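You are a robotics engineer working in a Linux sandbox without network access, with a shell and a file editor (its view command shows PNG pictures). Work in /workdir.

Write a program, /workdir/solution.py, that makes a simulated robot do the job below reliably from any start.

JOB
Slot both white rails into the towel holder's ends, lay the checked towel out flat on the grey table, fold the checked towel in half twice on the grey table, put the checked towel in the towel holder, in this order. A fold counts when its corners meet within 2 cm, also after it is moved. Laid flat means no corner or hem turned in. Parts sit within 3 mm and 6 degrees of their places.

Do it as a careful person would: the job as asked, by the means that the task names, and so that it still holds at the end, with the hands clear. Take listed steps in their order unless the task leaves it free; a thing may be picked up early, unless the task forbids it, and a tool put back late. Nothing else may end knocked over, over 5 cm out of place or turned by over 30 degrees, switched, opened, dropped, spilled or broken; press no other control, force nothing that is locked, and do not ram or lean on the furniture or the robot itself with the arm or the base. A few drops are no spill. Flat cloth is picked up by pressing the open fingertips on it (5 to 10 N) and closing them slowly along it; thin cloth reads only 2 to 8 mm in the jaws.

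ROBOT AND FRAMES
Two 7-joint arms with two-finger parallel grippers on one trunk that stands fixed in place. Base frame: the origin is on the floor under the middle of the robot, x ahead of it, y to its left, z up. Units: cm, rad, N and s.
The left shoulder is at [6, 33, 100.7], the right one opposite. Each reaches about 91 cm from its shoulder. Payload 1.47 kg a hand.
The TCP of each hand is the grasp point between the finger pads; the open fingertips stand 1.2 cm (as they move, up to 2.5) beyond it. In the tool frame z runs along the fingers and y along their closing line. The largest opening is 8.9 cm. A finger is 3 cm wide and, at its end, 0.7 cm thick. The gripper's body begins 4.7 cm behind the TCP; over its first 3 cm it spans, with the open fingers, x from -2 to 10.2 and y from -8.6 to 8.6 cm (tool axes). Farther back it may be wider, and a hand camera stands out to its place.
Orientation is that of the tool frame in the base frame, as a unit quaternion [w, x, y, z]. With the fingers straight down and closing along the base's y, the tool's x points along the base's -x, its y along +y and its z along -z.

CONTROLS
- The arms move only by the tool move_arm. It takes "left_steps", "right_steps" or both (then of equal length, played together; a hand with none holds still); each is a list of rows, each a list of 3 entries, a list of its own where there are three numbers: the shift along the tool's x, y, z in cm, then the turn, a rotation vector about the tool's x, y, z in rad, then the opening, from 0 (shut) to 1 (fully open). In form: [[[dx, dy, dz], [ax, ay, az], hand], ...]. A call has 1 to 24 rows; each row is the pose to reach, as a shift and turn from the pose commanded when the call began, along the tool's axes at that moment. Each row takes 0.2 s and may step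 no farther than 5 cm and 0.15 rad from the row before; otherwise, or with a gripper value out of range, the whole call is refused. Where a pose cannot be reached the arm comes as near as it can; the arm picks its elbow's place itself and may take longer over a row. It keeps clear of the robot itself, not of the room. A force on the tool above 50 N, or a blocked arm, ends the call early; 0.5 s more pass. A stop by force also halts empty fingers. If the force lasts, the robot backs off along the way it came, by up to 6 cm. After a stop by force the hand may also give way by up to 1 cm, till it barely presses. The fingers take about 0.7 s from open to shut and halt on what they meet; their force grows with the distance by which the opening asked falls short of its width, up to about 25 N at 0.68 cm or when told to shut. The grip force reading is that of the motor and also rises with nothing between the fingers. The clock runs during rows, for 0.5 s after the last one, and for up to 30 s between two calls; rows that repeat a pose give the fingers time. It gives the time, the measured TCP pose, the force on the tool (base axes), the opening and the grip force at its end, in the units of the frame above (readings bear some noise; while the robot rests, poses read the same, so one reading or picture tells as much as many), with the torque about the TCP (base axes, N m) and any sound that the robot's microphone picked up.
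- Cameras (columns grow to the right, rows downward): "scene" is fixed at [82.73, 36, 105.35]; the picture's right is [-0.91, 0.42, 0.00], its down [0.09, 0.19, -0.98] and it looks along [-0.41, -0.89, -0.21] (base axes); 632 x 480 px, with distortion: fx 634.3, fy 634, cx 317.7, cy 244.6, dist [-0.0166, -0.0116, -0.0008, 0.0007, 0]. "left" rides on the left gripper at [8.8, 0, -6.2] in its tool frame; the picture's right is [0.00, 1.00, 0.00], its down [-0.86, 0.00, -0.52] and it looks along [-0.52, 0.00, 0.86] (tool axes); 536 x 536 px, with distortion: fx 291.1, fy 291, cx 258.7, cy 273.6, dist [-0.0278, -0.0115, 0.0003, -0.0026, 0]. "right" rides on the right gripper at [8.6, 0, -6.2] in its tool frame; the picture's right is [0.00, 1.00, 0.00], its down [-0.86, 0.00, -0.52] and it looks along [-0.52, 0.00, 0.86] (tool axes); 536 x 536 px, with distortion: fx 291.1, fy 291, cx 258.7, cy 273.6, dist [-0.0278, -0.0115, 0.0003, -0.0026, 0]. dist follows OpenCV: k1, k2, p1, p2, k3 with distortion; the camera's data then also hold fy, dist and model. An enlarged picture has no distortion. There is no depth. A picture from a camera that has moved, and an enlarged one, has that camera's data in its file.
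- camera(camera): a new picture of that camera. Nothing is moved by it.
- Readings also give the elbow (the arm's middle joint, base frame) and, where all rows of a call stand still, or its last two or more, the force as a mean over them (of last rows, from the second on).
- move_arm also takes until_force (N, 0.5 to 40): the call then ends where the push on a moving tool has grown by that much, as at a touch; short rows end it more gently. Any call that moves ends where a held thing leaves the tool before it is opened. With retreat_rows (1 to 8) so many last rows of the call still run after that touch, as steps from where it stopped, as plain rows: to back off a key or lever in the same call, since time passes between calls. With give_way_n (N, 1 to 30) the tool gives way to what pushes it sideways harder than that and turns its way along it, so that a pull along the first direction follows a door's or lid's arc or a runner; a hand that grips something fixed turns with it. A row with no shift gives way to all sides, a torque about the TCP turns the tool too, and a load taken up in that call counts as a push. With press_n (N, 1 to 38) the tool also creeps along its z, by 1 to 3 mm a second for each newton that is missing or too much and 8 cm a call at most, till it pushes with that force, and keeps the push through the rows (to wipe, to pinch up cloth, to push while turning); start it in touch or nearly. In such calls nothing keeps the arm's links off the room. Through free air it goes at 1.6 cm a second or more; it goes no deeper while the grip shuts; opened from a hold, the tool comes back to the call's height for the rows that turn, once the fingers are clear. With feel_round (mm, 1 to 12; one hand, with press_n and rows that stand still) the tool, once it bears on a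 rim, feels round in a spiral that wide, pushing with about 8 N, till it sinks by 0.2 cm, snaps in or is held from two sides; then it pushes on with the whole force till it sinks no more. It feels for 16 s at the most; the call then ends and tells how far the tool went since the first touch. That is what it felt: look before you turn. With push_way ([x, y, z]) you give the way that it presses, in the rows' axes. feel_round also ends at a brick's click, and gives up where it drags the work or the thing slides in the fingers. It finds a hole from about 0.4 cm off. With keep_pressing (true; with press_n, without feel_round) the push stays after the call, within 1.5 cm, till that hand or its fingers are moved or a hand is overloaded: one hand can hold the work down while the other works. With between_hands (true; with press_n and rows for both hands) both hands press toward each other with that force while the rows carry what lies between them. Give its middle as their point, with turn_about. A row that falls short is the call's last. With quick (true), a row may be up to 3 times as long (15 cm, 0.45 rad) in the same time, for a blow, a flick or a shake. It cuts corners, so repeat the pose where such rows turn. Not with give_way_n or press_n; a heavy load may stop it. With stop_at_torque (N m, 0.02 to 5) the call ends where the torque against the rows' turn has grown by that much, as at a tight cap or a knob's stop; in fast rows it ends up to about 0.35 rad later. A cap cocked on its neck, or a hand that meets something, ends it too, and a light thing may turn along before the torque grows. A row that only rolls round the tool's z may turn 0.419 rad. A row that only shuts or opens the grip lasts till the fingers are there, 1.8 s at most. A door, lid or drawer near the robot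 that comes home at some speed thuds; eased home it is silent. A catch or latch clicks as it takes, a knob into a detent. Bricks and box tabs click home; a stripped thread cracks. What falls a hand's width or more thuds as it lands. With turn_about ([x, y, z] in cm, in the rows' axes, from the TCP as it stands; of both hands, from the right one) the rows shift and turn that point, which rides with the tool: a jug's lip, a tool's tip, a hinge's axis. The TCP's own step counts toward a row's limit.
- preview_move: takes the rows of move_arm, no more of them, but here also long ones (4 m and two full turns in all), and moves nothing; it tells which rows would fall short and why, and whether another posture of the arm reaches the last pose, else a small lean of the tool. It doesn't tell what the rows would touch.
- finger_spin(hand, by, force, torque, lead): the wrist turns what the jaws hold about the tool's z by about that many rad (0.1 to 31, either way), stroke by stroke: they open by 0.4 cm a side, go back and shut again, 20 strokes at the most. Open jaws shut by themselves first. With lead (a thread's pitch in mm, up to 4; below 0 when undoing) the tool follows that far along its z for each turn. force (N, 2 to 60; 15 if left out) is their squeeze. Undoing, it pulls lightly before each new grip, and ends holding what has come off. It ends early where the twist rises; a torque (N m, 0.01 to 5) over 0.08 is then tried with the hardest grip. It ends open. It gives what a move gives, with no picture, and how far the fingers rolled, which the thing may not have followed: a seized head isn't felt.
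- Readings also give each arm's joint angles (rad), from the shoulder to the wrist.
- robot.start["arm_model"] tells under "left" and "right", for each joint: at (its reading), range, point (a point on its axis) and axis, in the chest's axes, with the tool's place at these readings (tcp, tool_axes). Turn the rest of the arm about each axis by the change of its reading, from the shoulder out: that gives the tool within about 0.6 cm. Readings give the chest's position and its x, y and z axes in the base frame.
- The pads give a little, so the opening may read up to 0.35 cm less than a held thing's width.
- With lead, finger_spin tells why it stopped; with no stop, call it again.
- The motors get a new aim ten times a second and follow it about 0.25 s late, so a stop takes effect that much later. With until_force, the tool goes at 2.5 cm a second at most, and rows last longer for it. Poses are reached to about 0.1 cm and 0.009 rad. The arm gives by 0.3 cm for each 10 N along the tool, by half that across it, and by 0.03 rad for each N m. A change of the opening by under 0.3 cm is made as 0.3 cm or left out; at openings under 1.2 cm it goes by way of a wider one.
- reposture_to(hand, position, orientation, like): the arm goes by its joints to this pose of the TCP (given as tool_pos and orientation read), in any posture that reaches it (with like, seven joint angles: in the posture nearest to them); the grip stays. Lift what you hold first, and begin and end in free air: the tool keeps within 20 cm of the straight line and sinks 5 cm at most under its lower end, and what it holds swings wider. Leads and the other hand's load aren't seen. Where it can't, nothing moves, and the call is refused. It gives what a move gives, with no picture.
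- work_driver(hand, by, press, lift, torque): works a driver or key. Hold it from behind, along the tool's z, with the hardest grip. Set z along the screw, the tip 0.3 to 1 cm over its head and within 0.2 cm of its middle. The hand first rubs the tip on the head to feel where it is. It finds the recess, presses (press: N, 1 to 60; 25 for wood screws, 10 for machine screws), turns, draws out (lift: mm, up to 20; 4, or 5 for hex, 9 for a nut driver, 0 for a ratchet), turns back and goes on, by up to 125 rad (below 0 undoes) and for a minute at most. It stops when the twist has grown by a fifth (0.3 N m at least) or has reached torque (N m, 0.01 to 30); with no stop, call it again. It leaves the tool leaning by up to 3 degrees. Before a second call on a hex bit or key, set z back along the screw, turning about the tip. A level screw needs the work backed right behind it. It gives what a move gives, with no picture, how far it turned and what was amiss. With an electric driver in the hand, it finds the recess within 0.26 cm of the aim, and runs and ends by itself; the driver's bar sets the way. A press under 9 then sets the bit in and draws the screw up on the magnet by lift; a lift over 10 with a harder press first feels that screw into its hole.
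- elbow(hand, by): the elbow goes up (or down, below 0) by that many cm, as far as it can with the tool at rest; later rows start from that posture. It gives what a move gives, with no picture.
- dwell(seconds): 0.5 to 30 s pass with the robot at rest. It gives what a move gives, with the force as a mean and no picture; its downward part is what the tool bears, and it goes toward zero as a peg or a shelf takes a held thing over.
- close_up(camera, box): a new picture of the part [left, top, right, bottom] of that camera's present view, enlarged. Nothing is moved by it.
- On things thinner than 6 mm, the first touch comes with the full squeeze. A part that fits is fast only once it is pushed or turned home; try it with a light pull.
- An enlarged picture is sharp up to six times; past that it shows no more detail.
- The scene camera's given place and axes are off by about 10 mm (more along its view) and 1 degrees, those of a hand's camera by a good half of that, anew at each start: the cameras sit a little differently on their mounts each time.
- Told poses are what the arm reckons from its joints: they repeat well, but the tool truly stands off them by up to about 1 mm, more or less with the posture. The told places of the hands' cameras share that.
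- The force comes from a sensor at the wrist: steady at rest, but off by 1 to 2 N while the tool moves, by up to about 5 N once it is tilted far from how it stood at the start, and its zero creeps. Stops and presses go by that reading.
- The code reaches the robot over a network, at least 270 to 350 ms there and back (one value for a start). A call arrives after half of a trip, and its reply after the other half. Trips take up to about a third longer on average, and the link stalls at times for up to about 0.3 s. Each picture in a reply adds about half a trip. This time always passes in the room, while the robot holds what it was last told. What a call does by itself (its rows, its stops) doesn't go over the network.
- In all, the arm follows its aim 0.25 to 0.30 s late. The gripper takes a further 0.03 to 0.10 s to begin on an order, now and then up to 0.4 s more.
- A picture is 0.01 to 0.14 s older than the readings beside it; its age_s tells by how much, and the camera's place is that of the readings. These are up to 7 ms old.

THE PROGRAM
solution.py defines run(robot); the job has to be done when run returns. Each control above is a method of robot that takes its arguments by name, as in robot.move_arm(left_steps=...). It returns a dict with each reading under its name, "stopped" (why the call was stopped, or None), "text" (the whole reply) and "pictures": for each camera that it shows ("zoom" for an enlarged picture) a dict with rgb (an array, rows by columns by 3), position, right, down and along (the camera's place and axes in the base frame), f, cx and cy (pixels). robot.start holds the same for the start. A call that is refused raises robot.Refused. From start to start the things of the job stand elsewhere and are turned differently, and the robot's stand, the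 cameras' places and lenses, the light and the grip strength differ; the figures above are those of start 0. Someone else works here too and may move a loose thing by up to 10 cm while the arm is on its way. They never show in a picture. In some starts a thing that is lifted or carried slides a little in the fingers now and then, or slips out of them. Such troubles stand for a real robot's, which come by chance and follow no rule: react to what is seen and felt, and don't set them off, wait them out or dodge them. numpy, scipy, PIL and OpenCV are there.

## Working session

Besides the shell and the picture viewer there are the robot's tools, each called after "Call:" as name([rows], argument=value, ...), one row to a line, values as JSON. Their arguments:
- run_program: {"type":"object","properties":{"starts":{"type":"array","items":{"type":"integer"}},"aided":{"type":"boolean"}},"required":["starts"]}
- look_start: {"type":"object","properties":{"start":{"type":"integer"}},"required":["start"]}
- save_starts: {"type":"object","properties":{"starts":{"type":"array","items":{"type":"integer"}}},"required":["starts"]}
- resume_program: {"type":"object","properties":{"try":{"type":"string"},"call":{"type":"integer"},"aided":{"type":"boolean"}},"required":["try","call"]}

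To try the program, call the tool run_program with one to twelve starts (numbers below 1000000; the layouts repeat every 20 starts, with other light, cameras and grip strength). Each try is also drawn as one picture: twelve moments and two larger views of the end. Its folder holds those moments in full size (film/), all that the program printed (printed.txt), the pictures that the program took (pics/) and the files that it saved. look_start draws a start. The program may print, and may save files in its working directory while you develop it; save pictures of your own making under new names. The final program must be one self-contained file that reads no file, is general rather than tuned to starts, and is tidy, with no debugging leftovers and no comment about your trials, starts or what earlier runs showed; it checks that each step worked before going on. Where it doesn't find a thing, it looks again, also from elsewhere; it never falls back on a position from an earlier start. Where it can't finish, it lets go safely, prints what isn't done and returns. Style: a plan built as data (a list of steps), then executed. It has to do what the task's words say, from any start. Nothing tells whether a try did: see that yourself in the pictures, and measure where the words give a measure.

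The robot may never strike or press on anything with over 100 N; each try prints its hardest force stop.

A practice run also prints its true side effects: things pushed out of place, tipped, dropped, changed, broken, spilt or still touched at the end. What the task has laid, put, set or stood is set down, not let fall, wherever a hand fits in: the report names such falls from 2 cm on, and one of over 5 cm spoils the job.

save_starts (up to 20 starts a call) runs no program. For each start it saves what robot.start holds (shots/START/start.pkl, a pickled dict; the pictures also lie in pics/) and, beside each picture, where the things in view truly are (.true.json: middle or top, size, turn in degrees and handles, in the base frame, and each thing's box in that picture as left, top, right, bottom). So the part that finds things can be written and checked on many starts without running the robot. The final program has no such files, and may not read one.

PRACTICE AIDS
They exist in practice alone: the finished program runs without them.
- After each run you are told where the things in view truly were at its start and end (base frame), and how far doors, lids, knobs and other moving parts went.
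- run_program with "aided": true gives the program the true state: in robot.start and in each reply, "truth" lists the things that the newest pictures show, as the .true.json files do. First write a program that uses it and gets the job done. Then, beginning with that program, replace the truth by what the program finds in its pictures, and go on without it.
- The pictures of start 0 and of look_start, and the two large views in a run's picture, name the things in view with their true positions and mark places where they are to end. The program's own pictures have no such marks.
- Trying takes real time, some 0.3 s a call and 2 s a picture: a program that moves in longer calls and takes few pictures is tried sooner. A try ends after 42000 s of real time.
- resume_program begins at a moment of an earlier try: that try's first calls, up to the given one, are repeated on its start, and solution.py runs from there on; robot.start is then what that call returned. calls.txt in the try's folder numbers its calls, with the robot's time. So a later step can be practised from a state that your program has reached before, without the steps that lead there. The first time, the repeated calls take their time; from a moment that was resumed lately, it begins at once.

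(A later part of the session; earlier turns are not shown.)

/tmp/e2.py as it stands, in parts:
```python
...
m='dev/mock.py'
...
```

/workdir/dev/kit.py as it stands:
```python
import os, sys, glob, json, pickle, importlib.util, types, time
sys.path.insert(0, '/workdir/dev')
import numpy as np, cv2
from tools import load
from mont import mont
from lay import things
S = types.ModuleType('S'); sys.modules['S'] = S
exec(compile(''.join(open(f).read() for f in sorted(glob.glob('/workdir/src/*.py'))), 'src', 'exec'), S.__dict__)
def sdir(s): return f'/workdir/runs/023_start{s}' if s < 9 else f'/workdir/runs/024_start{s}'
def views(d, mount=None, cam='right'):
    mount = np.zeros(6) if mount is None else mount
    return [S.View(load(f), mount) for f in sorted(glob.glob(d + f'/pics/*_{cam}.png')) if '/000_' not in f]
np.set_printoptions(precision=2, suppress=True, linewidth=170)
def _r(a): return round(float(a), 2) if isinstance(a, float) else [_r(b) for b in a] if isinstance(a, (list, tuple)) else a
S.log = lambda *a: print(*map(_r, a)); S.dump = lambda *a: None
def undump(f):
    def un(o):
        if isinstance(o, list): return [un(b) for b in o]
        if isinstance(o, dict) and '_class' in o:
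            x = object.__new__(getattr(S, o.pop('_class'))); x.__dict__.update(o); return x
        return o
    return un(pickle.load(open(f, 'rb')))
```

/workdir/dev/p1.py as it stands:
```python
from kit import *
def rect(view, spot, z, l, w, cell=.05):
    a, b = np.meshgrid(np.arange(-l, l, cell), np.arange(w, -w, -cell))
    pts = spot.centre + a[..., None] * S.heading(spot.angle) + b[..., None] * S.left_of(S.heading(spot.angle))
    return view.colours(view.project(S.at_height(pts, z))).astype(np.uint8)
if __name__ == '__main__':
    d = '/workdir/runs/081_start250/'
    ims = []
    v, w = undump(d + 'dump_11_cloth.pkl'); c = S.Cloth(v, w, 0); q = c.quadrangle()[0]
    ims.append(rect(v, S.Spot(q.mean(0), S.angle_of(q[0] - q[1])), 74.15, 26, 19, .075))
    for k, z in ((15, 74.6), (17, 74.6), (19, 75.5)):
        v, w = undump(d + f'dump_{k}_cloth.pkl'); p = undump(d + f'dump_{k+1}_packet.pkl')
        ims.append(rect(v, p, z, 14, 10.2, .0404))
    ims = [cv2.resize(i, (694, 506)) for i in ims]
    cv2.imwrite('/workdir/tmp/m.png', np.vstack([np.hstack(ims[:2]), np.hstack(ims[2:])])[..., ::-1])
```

```bash
cd /workdir/dev; python3 w1.py c1,c2,sl,c3 102; python3 w5.py 102 | tail -42
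```

```text
102_start324 c1 0.5 0:( 11.6 -17.1 0.5)  1:( 11.9  16.6 0.5)  2:( 11.8  16.7 0.1)  3:( 11.7 -16.7 0.2)
102_start324 c2 1.4 0:( 11.4  -8.3 0.9)  1:( 11.9  -7.6 0.1)  2:( 11.5  -8.6 0.2)  3:( 11.1  -8.7 0.6)
102_start324 sl 1.5 0:( 11.5  -8.4 0.9)  1:( 12.0  -7.7 0.1)  2:( 11.6  -8.7 0.2)  3:( 11.2  -8.9 0.6)
102_start324 c3 3.3 0:( 10.6  -8.7 1.6)  1:( 12.8  -6.5 1.0)  2:( 12.1  -8.0 0.9)  3:( 10.6  -9.0 1.1)
102_start324 c3 3.3 0:( 10.6  -8.7 1.6)  1:( 12.8  -6.5 1.0)  2:( 12.1  -8.0 0.9)  3:( 10.6  -9.0 1.1)
102_start325 c1 0.6 0:( 11.5  16.7 0.1)  1:( 11.7 -16.9 0.1)  2:( 11.4 -17.0 0.4)  3:( 11.6  16.2 0.3)
102_start325 c2 1.7 0:( 11.8  -8.8 0.3)  1:( 11.1  -8.9 0.3)  2:( 11.6  -8.1 0.8)  3:( 11.9  -7.5 0.1)
102_start325 sl 1.7 0:( 11.9  -8.8 0.3)  1:( 11.3  -9.0 0.3)  2:( 11.8  -8.1 0.8)  3:( 12.1  -7.4 0.1)
102_start325 c2 1.8 0:( 11.7  -8.7 0.3)  1:( 11.0  -8.9 0.3)  2:( 11.2  -8.0 0.9)  3:( 11.9  -7.4 0.1)
102_start325 sl 1.7 0:( 11.7  -8.8 0.3)  1:( 10.9  -9.0 0.3)  2:( 11.2  -8.2 0.9)  3:( 11.9  -7.5 0.1)
102_start325 c2 2.2 0:( 11.9  -8.7 0.3)  1:( 10.6  -9.0 0.4)  2:( 10.6  -8.0 0.9)  3:( 12.0  -7.4 0.1)
102_start325 sl 2.1 0:( 12.2  -8.7 0.3)  1:( 10.9  -8.9 0.4)  2:( 10.9  -8.1 0.9)  3:( 12.2  -7.4 0.1)
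102_start325 c3 4.8 0:( 11.4  -8.0 1.1)  1:(  9.4  -8.7 0.9)  2:(  9.2  -8.7 1.5)  3:( 12.8  -5.6 1.1)
102_start325 c3 4.8 0:( 11.1  -8.2 1.1)  1:(  9.2  -8.8 0.9)  2:(  9.0  -8.8 1.5)  3:( 12.6  -5.7 1.1)
102_start327 c1 0.9 0:( 11.4  17.1 0.1)  1:( 11.7 -16.5 0.1)  2:( 11.5 -17.0 0.1)  3:( 11.6  16.6 0.8)
102_start327 c2 1.5 0:( 11.7  -8.8 0.3)  1:( 11.5  -8.8 0.5)  2:( 12.0  -8.1 0.6)  3:( 11.8  -7.3 0.1)
102_start327 sl 1.6 0:( 11.7  -8.7 0.3)  1:( 11.4  -8.7 0.5)  2:( 12.0  -8.0 0.7)  3:( 11.8  -7.3 0.1)
102_start327 c3 2.0 0:( 10.9  -8.9 1.0)  1:( 10.9  -9.0 1.2)  2:( 11.1  -8.3 1.4)  3:( 11.8  -7.2 0.9)
102_start327 c3 2.0 0:( 10.9  -9.0 1.0)  1:( 10.8  -9.1 1.2)  2:( 11.1  -8.4 1.4)  3:( 11.8  -7.3 0.9)
102_start329 c1 0.7 0:( 11.5 -17.1 0.5)  1:( 11.8  16.0 0.3)  2:( 11.9  16.8 0.1)  3:( 11.7 -16.8 0.1)
102_start329 c1 1.8 0:( 11.0 -16.6 0.5)  1:( 11.6  15.0 0.2)  2:( 11.0  16.7 0.1)  3:( 11.0 -16.5 0.1)
102_start329 c1 1.8 0:( 11.0 -16.6 0.5)  1:( 11.5  14.9 0.2)  2:( 11.0  16.6 0.1)  3:( 10.9 -16.6 0.1)
102_start330 c1 0.9 0:( 11.5 -17.1 0.3)  1:( 11.2  15.8 0.3)  2:( 11.5  16.7 0.1)  3:( 11.8 -17.0 0.2)
102_start330 c2 3.7 0:( 11.4  -7.9 0.8)  1:( 10.3  -5.6 0.2)  2:( 11.6  -8.9 0.3)  3:( 11.4  -9.2 0.5)
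102_start330 sl 3.6 0:( 11.4  -7.9 0.9)  1:( 10.3  -5.6 0.2)  2:( 11.6  -8.8 0.3)  3:( 11.3  -9.0 0.5)
102_start330 c3 2.7 0:( 10.8  -8.0 1.9)  1:( 11.6  -6.3 1.7)  2:( 11.1  -8.8 1.6)  3:( 10.8  -8.8 1.6)
102_start330 c3 2.7 0:( 10.8  -8.1 1.9)  1:( 11.6  -6.3 1.7)  2:( 11.1  -8.8 1.6)  3:( 10.8  -8.8 1.6)
102_start332 c1 0.8 0:( 11.8 -17.1 0.4)  1:( 11.7  16.2 0.2)  2:( 11.6  16.9 0.1)  3:( 11.6 -16.3 0.3)
102_start332 c2 1.9 0:( 11.7  -8.3 1.1)  1:( 11.8  -7.0 0.5)  2:( 11.4  -8.8 0.4)  3:( 11.2  -8.7 0.8)
102_start332 sl 1.9 0:( 11.8  -8.2 1.1)  1:( 11.8  -6.9 0.5)  2:( 11.5  -8.7 0.5)  3:( 11.2  -8.7 0.8)
102_start332 c3 2.5 0:( 11.2  -8.5 2.0)  1:( 12.1  -6.6 1.6)  2:( 11.4  -8.7 1.3)  3:( 10.9  -8.7 1.6)
102_start334 c1 0.8 0:( 11.3 -16.9 1.0)  1:( 11.6  16.6 0.2)  2:( 11.5  16.8 0.1)  3:( 11.4 -16.5 0.3)
102_start334 c2 1.8 0:( 11.6  -7.6 1.4)  1:( 11.5  -7.1 0.1)  2:( 11.3  -8.9 0.1)  3:( 10.9  -8.7 0.6)
102_start334 sl 1.9 0:( 11.6  -7.6 1.4)  1:( 11.6  -7.2 0.1)  2:( 11.3  -8.9 0.1)  3:( 10.9  -8.9 0.6)
102_start334 c3 2.2 0:( 10.9  -7.8 2.2)  1:( 11.9  -7.3 1.1)  2:( 11.3  -9.1 0.9)  3:( 10.5  -9.0 1.4)
102_start334 c3 2.2 0:( 10.9  -7.8 2.2)  1:( 11.9  -7.3 1.1)  2:( 11.2  -9.1 0.9)  3:( 10.5  -8.9 1.4)
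102_start335 c1 0.5 0:( 11.6 -16.8 1.2)  1:( 12.0  16.7 0.2)  2:( 11.7  16.9 0.1)  3:( 11.6 -16.3 0.9)
102_start335 c2 2.5 0:( 12.4  -6.9 0.8)  1:( 11.8  -7.3 0.1)  2:( 11.6  -8.7 0.1)  3:( 10.8  -8.7 1.4)
102_start335 c2 2.5 0:( 12.4  -6.9 0.8)  1:( 11.8  -7.3 0.1)  2:( 11.6  -8.7 0.1)  3:( 10.8  -8.7 1.4)
102_start324 c1 0.5 True 0.2 0.0 [0.37 5.31] 0.2
102_start335 c1 0.5 True 0.4 0.0 [0.07 5.31] 0.3
102_start325 c1 0.6 True 0.2 0.0 [5.31 4.37] 0.2
102_start329 c1 0.7 True 0.5 0.0 [0.12 4.82] 0.4
102_start332 c1 0.8 True 0.2 0.0 [0.27 5.36] 0.3
102_start334 c1 0.8 True 0.3 0.0 [0.27 5.21] 0.2
102_start327 c1 0.9 True 0.2 0.0 [5.16 4.27] 0.2
102_start330 c1 0.9 True 0.2 0.0 [0.22 5.11] 0.4
102_start329 c1 1.8 False 0.8 7.0 [0.12 4.82] 0.3
102_start329 c1 1.8 False 0.8 9.3 [0.12 4.82] 0.4
102_start324 c2 1.4 True 1.2 0.0 [0.37 5.31] 0.5
102_start327 c2 1.5 True 1.2 0.0 [5.16 4.27] 0.3
102_start325 c2 1.7 True 1.1 0.0 [5.31 4.37] 0.3
102_start325 c2 1.8 True 1.4 0.0 [5.31 4.37] 0.1
102_start334 c2 1.8 True 1.5 0.0 [0.27 5.21] 0.3
102_start332 c2 1.9 True 1.3 0.0 [0.27 5.36] 0.3
102_start335 c2 2.5 False 2.4 0.0 [0.07 5.31] 0.4
102_start335 c2 2.5 False 2.3 0.1 [0.07 5.31] 0.3
102_start330 c2 3.7 True 1.7 0.0 [0.22 5.11] 0.5
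102_start327 c3 2.0 False 2.4 0.0 [5.16 4.27] 0.3
102_start327 c3 2.0 False 2.5 0.0 [5.16 4.27] 0.3
102_start334 c3 2.2 False 2.8 0.4 [0.27 5.21] 0.2
102_start334 c3 2.2 False 3.1 0.1 [0.27 5.21] 0.2
102_start332 c3 2.5 True 1.8 0.0 [0.27 5.36] 0.2
102_start330 c3 2.7 False 3.1 0.0 [0.22 5.11] 0.2
102_start330 c3 2.7 False 3.1 0.0 [0.22 5.11] 0.2
102_start324 c3 3.3 False 2.7 0.0 [0.37 5.31] 0.1
102_start324 c3 3.3 False 2.7 0.1 [0.37 5.31] 0.2
102_start324 sl 1.5 True 1.3 0.0 [0.37 5.31] 0.4
102_start327 sl 1.6 True 1.3 0.0 [5.16 4.27] 0.3
102_start325 sl 1.7 True 1.0 0.0 [5.31 4.37] 0.3
102_start325 sl 1.7 True 1.4 0.0 [5.31 4.37] 0.3
102_start332 sl 1.9 True 1.2 0.0 [0.27 5.36] 0.2
102_start334 sl 1.9 True 1.5 0.0 [0.27 5.21] 0.2
102_start330 sl 3.6 True 1.7 0.0 [0.22 5.11] 0.5
35 false rejects 4 misses 3
[[0.1, 4.8], [0.1, 5.3], [0.2, 5.1], [0.3, 5.2], [0.3, 5.4], [0.4, 5.3], [5.2, 4.3], [5.3, 4.4]]
```

```bash
cd /workdir; cat src/80_stow.py
```

```text
# ---------------------------------------------------------------- putting the folded towel in the holder

PACKET_LENGTH, PACKET_WIDTH, PACKET_THICKNESS = TOWEL_LENGTH / 2, TOWEL_WIDTH / 2, 0.3
SLIDE_PRESS, SLIDE_LEAD, GATE_GAP = 4.0, 3.5, 4.2
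SCOOP_OUTSIDE, ARCH_FOOT, GRIP_DEPTH, PIN_DEPTH, ALL_LAYERS = 1.5, 2.9, 3.8, 5.0, (0.42, 1.1)
TOW_HEIGHT, TOW_LEAN, TOW_LENGTH = 13.0, -0.15, 8.0
TAIL_HOME, TAIL_RADIUS = 7.6, 8.0


def packet_border(spot):
    return spot.border(PACKET_LENGTH / 2, PACKET_LENGTH / 2, PACKET_WIDTH / 2, PACKET_WIDTH / 2)


def handier_turn(spots):
    """How far the right wrist must twist to close the jaws along each of these spots, and its yaw against them."""
    return min((max(abs(nearest_turn(spot.angle + turn - easy_yaw("right", spot.centre), 0, 2 * PI)) for spot in spots), turn)
               for turn in (PI / 2, -PI / 2))


@dataclass
class Route:
    """How the folded towel is towed to its home: it comes in askew by bend, and its tail follows an arc."""
    home: Spot
    bend: float

    def tail(self, share):
        """Where the part that trails on the ground is, with this share of the bend still to go."""
        bend = share * self.bend
        return Spot(self.home.at(TAIL_HOME + TAIL_RADIUS * abs(math.sin(bend)), math.copysign(TAIL_RADIUS * (1 - math.cos(bend)), bend)),
                    self.home.angle + bend)

    def gate(self):
        """Where the towel lies before the holder when the tow begins."""
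        entry = self.tail(1)
        rim = max(entry.locate(corner)[0] for corner in rectangle(self.home.centre, self.home.angle, *HOLDER_SIZE[:2]))
        return entry.moved(rim + GATE_GAP + PACKET_LENGTH / 2)

    def tow(self):
        """The hand's places on the way, each with a height and a lean."""
        end = self.home.moved(GRIP_DEPTH - PACKET_LENGTH / 2)
        return ([(self.tail(1), TOW_HEIGHT, TOW_LEAN)] +
                [(self.tail(1 - done).moved(-TOW_LENGTH - 1.5 * done), TOW_HEIGHT - 1.5 * done, TOW_LEAN) for done in np.linspace(0, 1, 6)] +
                [(end.moved(1.6), 6.5, TOW_LEAN), (end.moved(0.1), 3.0, 0.0), (end.moved(-0.2), 1.7, 0.0)])


class Stower(TowelHands):
    """Tows the folded towel into the holder. Its loose end never hangs, so that its layers stay as they are.

    Its spots face from the towel's closed edge, where all layers are joined, to that loose end.
    """

    def __init__(self, arms, folder, work):
        super().__init__(arms)
        self.folder, self.spreader, self.work = folder, folder.spreader, work
        self.route = None

    def confirm_holder(self):
        self.work.confirm()
        self.spreader.follow(self.work.holder)

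    def slide_path(self, gate):
        start = self.folder.packet
        swing = nearest_turn(gate.angle - start.angle, 0, 2 * PI)
        return [Spot(start.centre + share * (gate.centre - start.centre), start.angle + share * swing) for share in np.linspace(0, 1, 7)]

    def route_cost(self, route):
        table, gate = self.spreader.table, route.gate()
        path, edge = self.slide_path(gate), gate.moved(GRIP_DEPTH / 2 - PACKET_LENGTH / 2)
        spans = [math.dist(point, SHOULDER["right"][:2]) for point in (gate.at(-SLIDE_LEAD), edge.centre)]
        twist = max(handier_turn(path)[0], handier_turn([edge] + [spot for spot, _, _ in route.tow()])[0])
        crowded = max(max(1 - table.room(packet_border(spot), "low things").min(),
                          -table.room(spot.moved(-SLIDE_LEAD).border(9, 9, 11, 11), "tall things").min(), 0) for spot in path[1:])
        return (3 * route.bend**2 + excess(np.array(spans), 25, UPRIGHT_REACH - 1).max()**2 / 2 + 20 * max(twist - 2.2, 0) + 5 * crowded +
                max(1 - table.room(packet_border(gate)).min(), 0)**2 / 4)

    def slide(self, gate):
        """Presses the open fingertips on the towel, and slides it over the table to the gate."""
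        arms, path = self.arms, self.slide_path(gate)
        turn = handier_turn(path)[1]

        def over(spot, z):
            return {"right": fingertips_at("right", at_height(spot.at(-SLIDE_LEAD), z), spot.angle + turn, FULL_GAP)}

        arms.go(over(path[0], HOVER_Z), rest=1)
        self.descend(over(path[0], TABLE_Z + 1.0))
        arms.go(over(path[0], TABLE_Z + 0.6), rest=3, press_n=SLIDE_PRESS)
        arms.go(*[over(spot, arms.fingertips("right")[2]) for spot in path[1:]], step=1.5, press_n=SLIDE_PRESS)
        log("slid", arms.fingertips("right"), arms.force("right"), arms.here("right").lean)
        self.raise_hands(["right"])
        self.spreader.where, self.folder.packet = gate.centre, gate

    def line_up(self):
        """Chooses the route into the holder, and slides the towel till it is seen to lie at its gate."""
        holder = self.work.holder
        self.route = min((Route(Spot(holder.centre[:2], holder.angle + half_turns * PI), bend)
                          for half_turns in (0, 1) for bend in np.linspace(-1.5, 1.5, 61)), key=self.route_cost)
        gate = self.route.gate()
        log("route", self.route.home.centre, math.degrees(self.route.home.angle), self.route.bend, gate.centre, self.route_cost(self.route))
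        for _ in range(4):
            packet = self.folder.packet
            log("at gate?", gate.locate(packet.centre), nearest_turn(packet.angle - gate.angle, 0, 2 * PI))
            if math.dist(packet.centre, gate.centre) < 1.2 and math.cos(packet.angle - gate.angle) > 0.995:
                return
            self.slide(gate)
            self.folder.check(QUARTER)
        raise Trouble("the folded towel does not follow the hand")

    def scoop(self):
        """Takes the closed edge. After a miss it looks again and takes more of the towel, or less."""
        for deeper in (0.0, 0.5, -0.5):
            length = side_lengths(self.spreader.cloth.quadrangle()[0])[::2].mean()
            if self.gather(self.folder.packet.moved(deeper - length / 2)):
                self.arms.holding.add("right")
                return
            self.folder.locate(QUARTER)
            truth()
        raise Missed("the jaws do not catch the layers of the folded towel neatly")

    def gather(self, edge):
        """Gathers all layers at an edge into the right hand, or lets them go.

        One finger pins them while the other pushes them up into an arch from outside. The jaws then rise, and shut on that arch.
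        """
        arms = self.arms
        self.turns["right"] = handier_turn([edge] + [spot for spot, _, _ in self.route.tow()])[1]

        def pose(outer, inner, height):
            """The hand tilts so that the outer finger is on the table while the inner one is on the cloth."""
            tilt = PACKET_THICKNESS / (PIN_DEPTH - min(outer, ARCH_FOOT) + FINGER_THICKNESS)
            return self.towing(edge.moved((outer + inner) / 2), height, tilt, inner - outer)

        arms.go(pose(-SCOOP_OUTSIDE, PIN_DEPTH, 9), rest=1)
        self.descend(pose(-SCOOP_OUTSIDE, PIN_DEPTH, 0.4))
        arms.go(*[pose(outer, PIN_DEPTH, 0) for outer in [-SCOOP_OUTSIDE] * 3 + [*np.linspace(-SCOOP_OUTSIDE, ARCH_FOOT, 11)]], press_n=PRESS)
        log("scooping", arms.fingertips("right"), arms.width("right"), arms.force("right"), arms.here("right").lean)
        log(shot("right", "scooping"))
        arms.go(*[pose(ARCH_FOOT, PIN_DEPTH, 0.8)] * 2, *[pose(GRIP_DEPTH - half, GRIP_DEPTH + half, 0.75) for half in (0.7, 0.0)], rest=1)
        log("scoop", arms.fingertips("right"), arms.width("right"))
        arms.go(self.towing(edge.moved(GRIP_DEPTH - 0.3), 2.5), step=1, rest=1)
        log(shot("right", "scoop"))
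        caught = not excess(arms.width("right"), *ALL_LAYERS)
        if not caught:
            self.let_go(edge.moved(GRIP_DEPTH), 0.7)
        return caught

    def towing(self, spot, height, lean=0.0, gap=0.0):
        return {"right": fingertips_at("right", at_height(spot.centre, TABLE_Z + height), spot.angle + self.turns["right"], gap,
                                       lean * heading(spot.angle))}

    def let_go(self, spot, height):
        """Opens the jaws with the inner finger standing still, so that the gathered edge unrolls."""
        self.arms.holding.clear()
        self.arms.go(self.towing(spot, height), *[self.towing(spot.moved(0.5 - gap / 2), height, gap=gap) for gap in np.linspace(1.3, 4.8, 6)], rest=2)
        self.raise_hands(["right"])

    def tow(self):
        grip, path = self.folder.packet.moved(GRIP_DEPTH - PACKET_LENGTH / 2), self.route.tow()
        self.move(self.towing(grip.moved(-3), TOW_HEIGHT - 2, TOW_LEAN), step=1.5, rest=1)
        truth('scene')
        self.move(*[self.towing(*place) for place in path[:2]], step=1.5)
        truth('scene')
        self.move(*[self.towing(*place) for place in path[2:]], step=1.4, rest=1)
        log("stow force", self.arms.force("right"))
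        truth('scene')
        self.let_go(*path[-1][:2])
        self.spreader.where, self.folder.packet = self.route.home.centre, self.route.home

    def check(self):
        """Sees that the towel lies inside the holder, still folded."""
        self.folder.check(STOWED)
        log("in holder", self.route.home.locate(self.folder.packet.centre), self.folder.packet.angle - self.route.home.angle)
        corners = at_height(self.spreader.cloth.quadrangle()[0], FLOOR_Z)
        if (abs(self.work.holder.to_local(corners)[:, :2]) > [SLOT_OFFSET, HOLDER_SIZE[1] / 2]).any():
            raise Trouble("the towel is not wholly inside the holder")
```

```bash
cd /workdir
cat dev/l5.py dev/v.sh dev/s.sh dev/mkstate.py; cat dev/log.py; sed -n 1,100p src/60_towel.py
```

```text
def run(robot):
    n, plan, arms, eye, work, sp, fo, so = resume(robot)
    log('VARIANT', V); globals().update(V.get('g', {}))
    sp.cloth = Cloth(eye.snap(), sp.where, sp.table.edge, QUARTER.ground); truth()
    so.line_up()
    length = side_lengths(sp.cloth.quadrangle()[0])[::2].mean()
    if not so.gather(fo.packet.moved(V.get('deeper', 0) - length / 2)): return
    arms.holding.add('right')
    grip, path = fo.packet.moved(GRIP_DEPTH - PACKET_LENGTH / 2), so.route.tow()
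    def see(): truth('scene'); peek(at_height(so.route.home.at(7), TABLE_Z + 5), 125)
    so.move(so.towing(grip.moved(-3), TOW_HEIGHT - 2, TOW_LEAN), step=1.5, rest=1); truth('scene')
    for part in (path[:1], path[1:2], path[2:5], path[5:7], path[7:8], path[8:]):
        so.move(*[so.towing(*place) for place in part], step=1.5); see()
    log("stow force", arms.force("right"))
    so.let_go(*path[-1][:2]); see()
    sp.where, fo.packet = so.route.home.centre, so.route.home
    try: so.check()
    except Trouble as t: log('TROUBLE', t)
    arms.call('close_up', camera='right', box=[60, 0, 460, 400])
#!/bin/bash
cd /workdir; echo "V = dict($1)" > dev/var.py; bash dev/build.sh dev/states.py ${2:-dev/l1.py} dev/var.py
#!/bin/bash
cd /workdir; date; d=$(ls -d runs/*_start* | tail -1); grep -v -E "^(shot|VARIANT|route|at gate|edge)" $d/log.txt | cut -c1-200; rm -rf tmp/z; mkdir -p tmp/z
python3 -c "
import cv2,glob,os
for f in glob.glob('$d/pics/*zoom*.png'): cv2.imwrite('tmp/z/'+os.path.basename(f), cv2.imread(f)[::${3:--1},::${3:--1}])"
python3 dev/mont.py tmp/m.png ${1:-4} ${2:-330} tmp/z/*.png
"""mkstate.py RUN:t ... -> dev/states.py (states of earlier tries, keyed by time, for resume_program)"""
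import sys, pickle, zlib, base64, numpy as np
def slim(o):
    if isinstance(o, dict):
        if o.get('_class') == 'Chart': return {k: v for k, v in o.items() if k != 'points'}
        return {k: slim(v) for k, v in o.items()}
    if isinstance(o, list): return [slim(v) for v in o]
    if isinstance(o, np.ndarray) and o.size > 1000: return o.round(1).astype(np.float16)
    return o
out = {}
for a in sys.argv[1:]:
    run, t = a.split(':')
    out[float(t)] = (run, base64.b64encode(zlib.compress(pickle.dumps(slim(pickle.load(open(f'/workdir/runs/{run}/state_{float(t):06.1f}.pkl', 'rb')))), 9)).decode())
open('/workdir/dev/states.py', 'w').write('STATES = ' + repr(out) + '''
def resume(robot):
    import zlib, base64
    arms = Arms(robot); plan = make_plan(arms)
    run, blob = STATES[min(STATES, key=lambda t: abs(t - robot.start['t']))]
    restore(pickle.loads(zlib.decompress(base64.b64decode(blob))))
    table = _ARMS[3].table
    if table is not None:
        c = table.chart; c.points = c.origin + c.cell * np.moveaxis(np.indices((c.size, c.size)), 0, -1)
        table._to = {k: v.astype(float) for k, v in table._to.items()}
    return (int(run.split('start')[1]), plan, *_ARMS)
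def own():
    return np.array([t for t in _ARMS[0].call('camera', camera='scene')['truth'] if t['name'] == 'checked towel'][0]['own_corners'])
''')


import pickle
LOG = open('log.txt', 'w')
np.set_printoptions(precision=2, suppress=True, linewidth=250, legacy='1.25')
def _r(a): return round(a, 2) if isinstance(a, float) else [_r(b) for b in a] if isinstance(a, (list, tuple)) else a
def log(*a):
    if a and a[0] is not None: print(*map(_r, a), file=LOG, flush=True)
_N = [0]
_KINDS = (View, Body, Spot, Table, Chart, Corner)
def _plain(o):
    if isinstance(o, (list, tuple)): return [_plain(b) for b in o]
    if isinstance(o, _KINDS): return dict({k: _plain(v) for k, v in o.__dict__.items()}, _class=type(o).__name__)
    return o
def _unplain(o):
    if isinstance(o, list): return [_unplain(b) for b in o]
    if isinstance(o, dict) and '_class' in o:
        x = object.__new__(globals()[o['_class']]); x.__dict__.update({k: _unplain(v) for k, v in o.items() if k != '_class'}); return x
    return o
def dump(name, o):
    _N[0] += 1; pickle.dump(_plain(o), open(f'dump_{_N[0]:02d}_{name}.pkl', 'wb'))
_ARMS = []
_STATE = ['mount', 'holder', 'held', 'filled', 'table', 'lane', 'where', 'hems', 'hem_near', 'strung_out', 'trail', 'landing', 'packet', 'crease', 'half', 'flap', 'turns', 'way', 'margins', 'shear', 'top_corner']
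def keep(*things): _ARMS[:] = things
def begin(step):
    t = _ARMS[0].readings['t']
    log('STEP', step.name, t)
    pickle.dump([{k: _plain(v) for k, v in x.__dict__.items() if k in _STATE} for x in _ARMS[1:]], open(f'state_{t:06.1f}.pkl', 'wb'))
def restore(state):
    for x, d in zip(_ARMS[1:], state): x.__dict__.update({k: _unplain(v) for k, v in d.items()})
def truth(cam='right'):
    r = _ARMS[0].call('camera', camera=cam) if cam == 'scene' else _ARMS[0].readings
    t = [t for t in r.get('truth', []) if t['name'] == 'checked towel']
    if t:
        C = np.array(t[0]['own_corners'])
        log('   TRUTH', (C - [*C.mean(0)[:2], 74]).round(1).tolist(), C.mean(0)[:2], t[0]['lies_open'], t[0]['top_z'], 'pairs', np.array([np.linalg.norm(C[i] - C[j]) for i, j in ((0, 3), (1, 2), (0, 1), (3, 2), (0, 2), (1, 3))]).round(1))
        return C
_SCENE = []
def peek(point, w=60, tag=''):
    arms = _ARMS[0]
    if not _SCENE: _SCENE.append(View(arms.call('camera', camera='scene')['pictures']['scene'], np.zeros(6)))
    u, v = _SCENE[0].project(np.asarray(point, float)[None])[0]
    u, v = np.clip(u, w, 631 - w), np.clip(v, w * .75, 479 - w * .75)
    r = arms.call('close_up', camera='scene', box=[int(u - w), int(v - w * .75), int(u + w), int(v + w * .75)])
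    log('peek', tag, r.get('t', arms.readings['t']))
def shot(hand, tag=''):
    _ARMS[0].call('close_up', camera=hand, box=[149, 197, 369, 417]); log('shot', tag, hand, _ARMS[0].readings['t'], _ARMS[0].fingertips(hand), _ARMS[0].width(hand))
# ---------------------------------------------------------------- spreading the towel

SIDE = {"left": 1, "right": -1}
PRESS = 7.0
PINCH_GAP, PINCH_DEPTH, PINCH_INSET = 4.3, 4.1, 1.7
CORNER_DEPTH = {"left": 3.3, "right": PINCH_DEPTH}
HOVER_Z = TABLE_Z + 9
CORNER_DROP, HEM_DROP = 52.0, 47.0
CLOSEST_LOW, CLOSEST_HIGH, UPRIGHT_REACH = 22.0, 13.0, 70.5
EASY_TWIST, DRAG_HALF, BLUNT = 1.7, 14.0, 0.75
ONE_LAYER, ONE_FOLD, MANY_LAYERS = 0.09, 0.17, 0.65
CAMERAS_INWARD = {"left": PI / 2, "right": 3 * PI / 2}
Needs = collections.namedtuple("Needs", "turns zones spans")
LANE = Needs((-0.05, 0.55), (("anything", 5, (24, 24, 17, 17)), ("low things", 6, (24, 24, 17, 17)), ("tall things", 2, (9, 28, 19, 19))),
             ((SHOULDER["left"], (22, 12), 46, 74), (SHOULDER["right"], (22, -12), 46, 74)))


class TowelHands:
    """The ways in which the hands take cloth up and let it go. turns holds each hand's yaw against the way ahead."""

    def __init__(self, arms):
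        self.arms = arms
        self.turns = dict.fromkeys(HANDS, PI)

    def pair(self, spot, half, height, lean=0.0, gap=0.0):
        """Both hands side by side across a spot, their fingertips so high over the table.

        They lean ahead alike: by the given angle, or as far as the reach of either needs.
        """
        points, way = {hand: at_height(spot.at(0, SIDE[hand] * half), TABLE_Z + height) for hand in HANDS}, heading(spot.angle)
        needed = max(lean_to_reach(hand, points[hand] + [0, 0, 2.5], way=way) @ way for hand in HANDS)
        return {hand: fingertips_at(hand, points[hand], spot.angle + self.turns[hand], gap, max(lean, min(needed, 0.8)) * way)
                for hand in HANDS}

    def work_jaws(self, hands, gaps, rise=0.0, **options):
        """Takes the jaws through these openings; opening jaws keep their tips at one height."""
        start = {hand: (self.arms.pos(hand) + [0, 0, rise], self.arms.axes(hand)) for hand in hands}
        self.arms.play([{hand: (pos + axes[:, 2] * max(tip_length(gaps[0]) - tip_length(gap), 0), axes, gap)
                         for hand, (pos, axes) in start.items()} for gap in gaps], **options)

    def descend(self, leg, ground=TABLE_Z):
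        """Lowers the hands to the cloth; they stop where they meet something."""
        if not self.arms.go(leg, step=1.2, until_force=8) and max(self.arms.fingertips(hand)[2] for hand in leg) > ground + 3:
            self.raise_hands(leg)
            raise Missed("the fingers met something on their way to the towel")

    @staticmethod
    def over(places, z, gap):
        """The leg that has the fingertips at this height over their places, each a point and a yaw."""
        return {hand: fingertips_at(hand, at_height(point, z), yaw, gap) for hand, (point, yaw) in places.items()}

    def touch_down(self, places, gap, ground=TABLE_Z):
        self.arms.go(self.over(places, HOVER_Z, gap), rest=1)
        self.descend(self.over(places, TABLE_Z + 0.4, gap), ground)

    def pinch(self, places, gap, least=ONE_FOLD, most=math.inf, ground=TABLE_Z):
        """Presses the open fingertips on the cloth and closes them along it."""
        arms = self.arms
        self.touch_down(places, gap, ground)
        self.work_jaws(places, [gap, *np.linspace(gap, 1.4, 6), 0.0], press_n=PRESS)
        log("pinch", [(hand, arms.fingertips(hand), arms.width(hand), arms.force(hand)[2], arms.here(hand).lean) for hand in places])
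        if any(excess(arms.width(hand), least, most) for hand in places):
            self.unpinch(places, gap, HOVER_Z)
            raise Missed("a pinch caught too little cloth or too much")
        arms.holding |= set(places)

    def unpinch(self, hands, gap, z=HOVER_Z + 6):
        """Opens the jaws while they press, which draws the pinched ridge flat again, and lifts the hands."""
        self.arms.holding -= set(hands)
        self.work_jaws(hands, [0.0] * 3 + [*np.linspace(1.4, gap, 7), gap], press_n=PRESS)
        self.raise_hands(hands, z)

    def move(self, *legs, **options):
        """Moves with cloth in the jaws, and makes sure that it is still there."""
        whole_way = self.arms.go(*legs, **options)
        log("  moved", self.arms.readings["t"], [(hand, self.arms.fingertips(hand), self.arms.width(hand)) for hand in sorted(self.arms.holding)])
        if any(self.arms.width(hand) < 0.07 for hand in self.arms.holding):
            raise Slipped("the towel has left the jaws")
        return whole_way

    def release(self, hands):
        self.arms.holding -= set(hands)
        self.arms.go({hand: self.arms.shifted(hand, 0, PINCH_GAP) for hand in hands})
        self.raise_hands(hands)

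    def raise_hands(self, hands, z=HOVER_Z + 6):
        arms = self.arms
        arms.go({hand: arms.shifted(hand, np.array([0, 0, max(0.0, z - arms.fingertips(hand)[2])])) for hand in hands})

    def swing(self, stroke, rows=6):
        """Swings the hanging towel by this stroke and back, in so many rows, so that corners caught in its folds fall out."""
        start = {hand: (self.arms.pos(hand), self.arms.axes(hand)) for hand in self.arms.holding}
        self.arms.play([{hand: (pos + at_height(stroke * (1 - math.cos(phase)) / 2, 0), axes, 0.0) for hand, (pos, axes) in start.items()}
                        for phase in np.arange(1, 3 * rows + 1) * 2 * PI / rows], quick=True)
        self.arms.call("dwell", seconds=1.0)


class Spreader(TowelHands):
    """Finds the towel, opens it out and lays it flat.
```

```bash
cd /workdir/dev; python3 w1.py c2,c3 102 >/dev/null; python3 -c "
import cv2; im=cv2.imread('/workdir/tmp/m.png'); print(im.shape)"
```

```text
(1470, 2000, 3)
```

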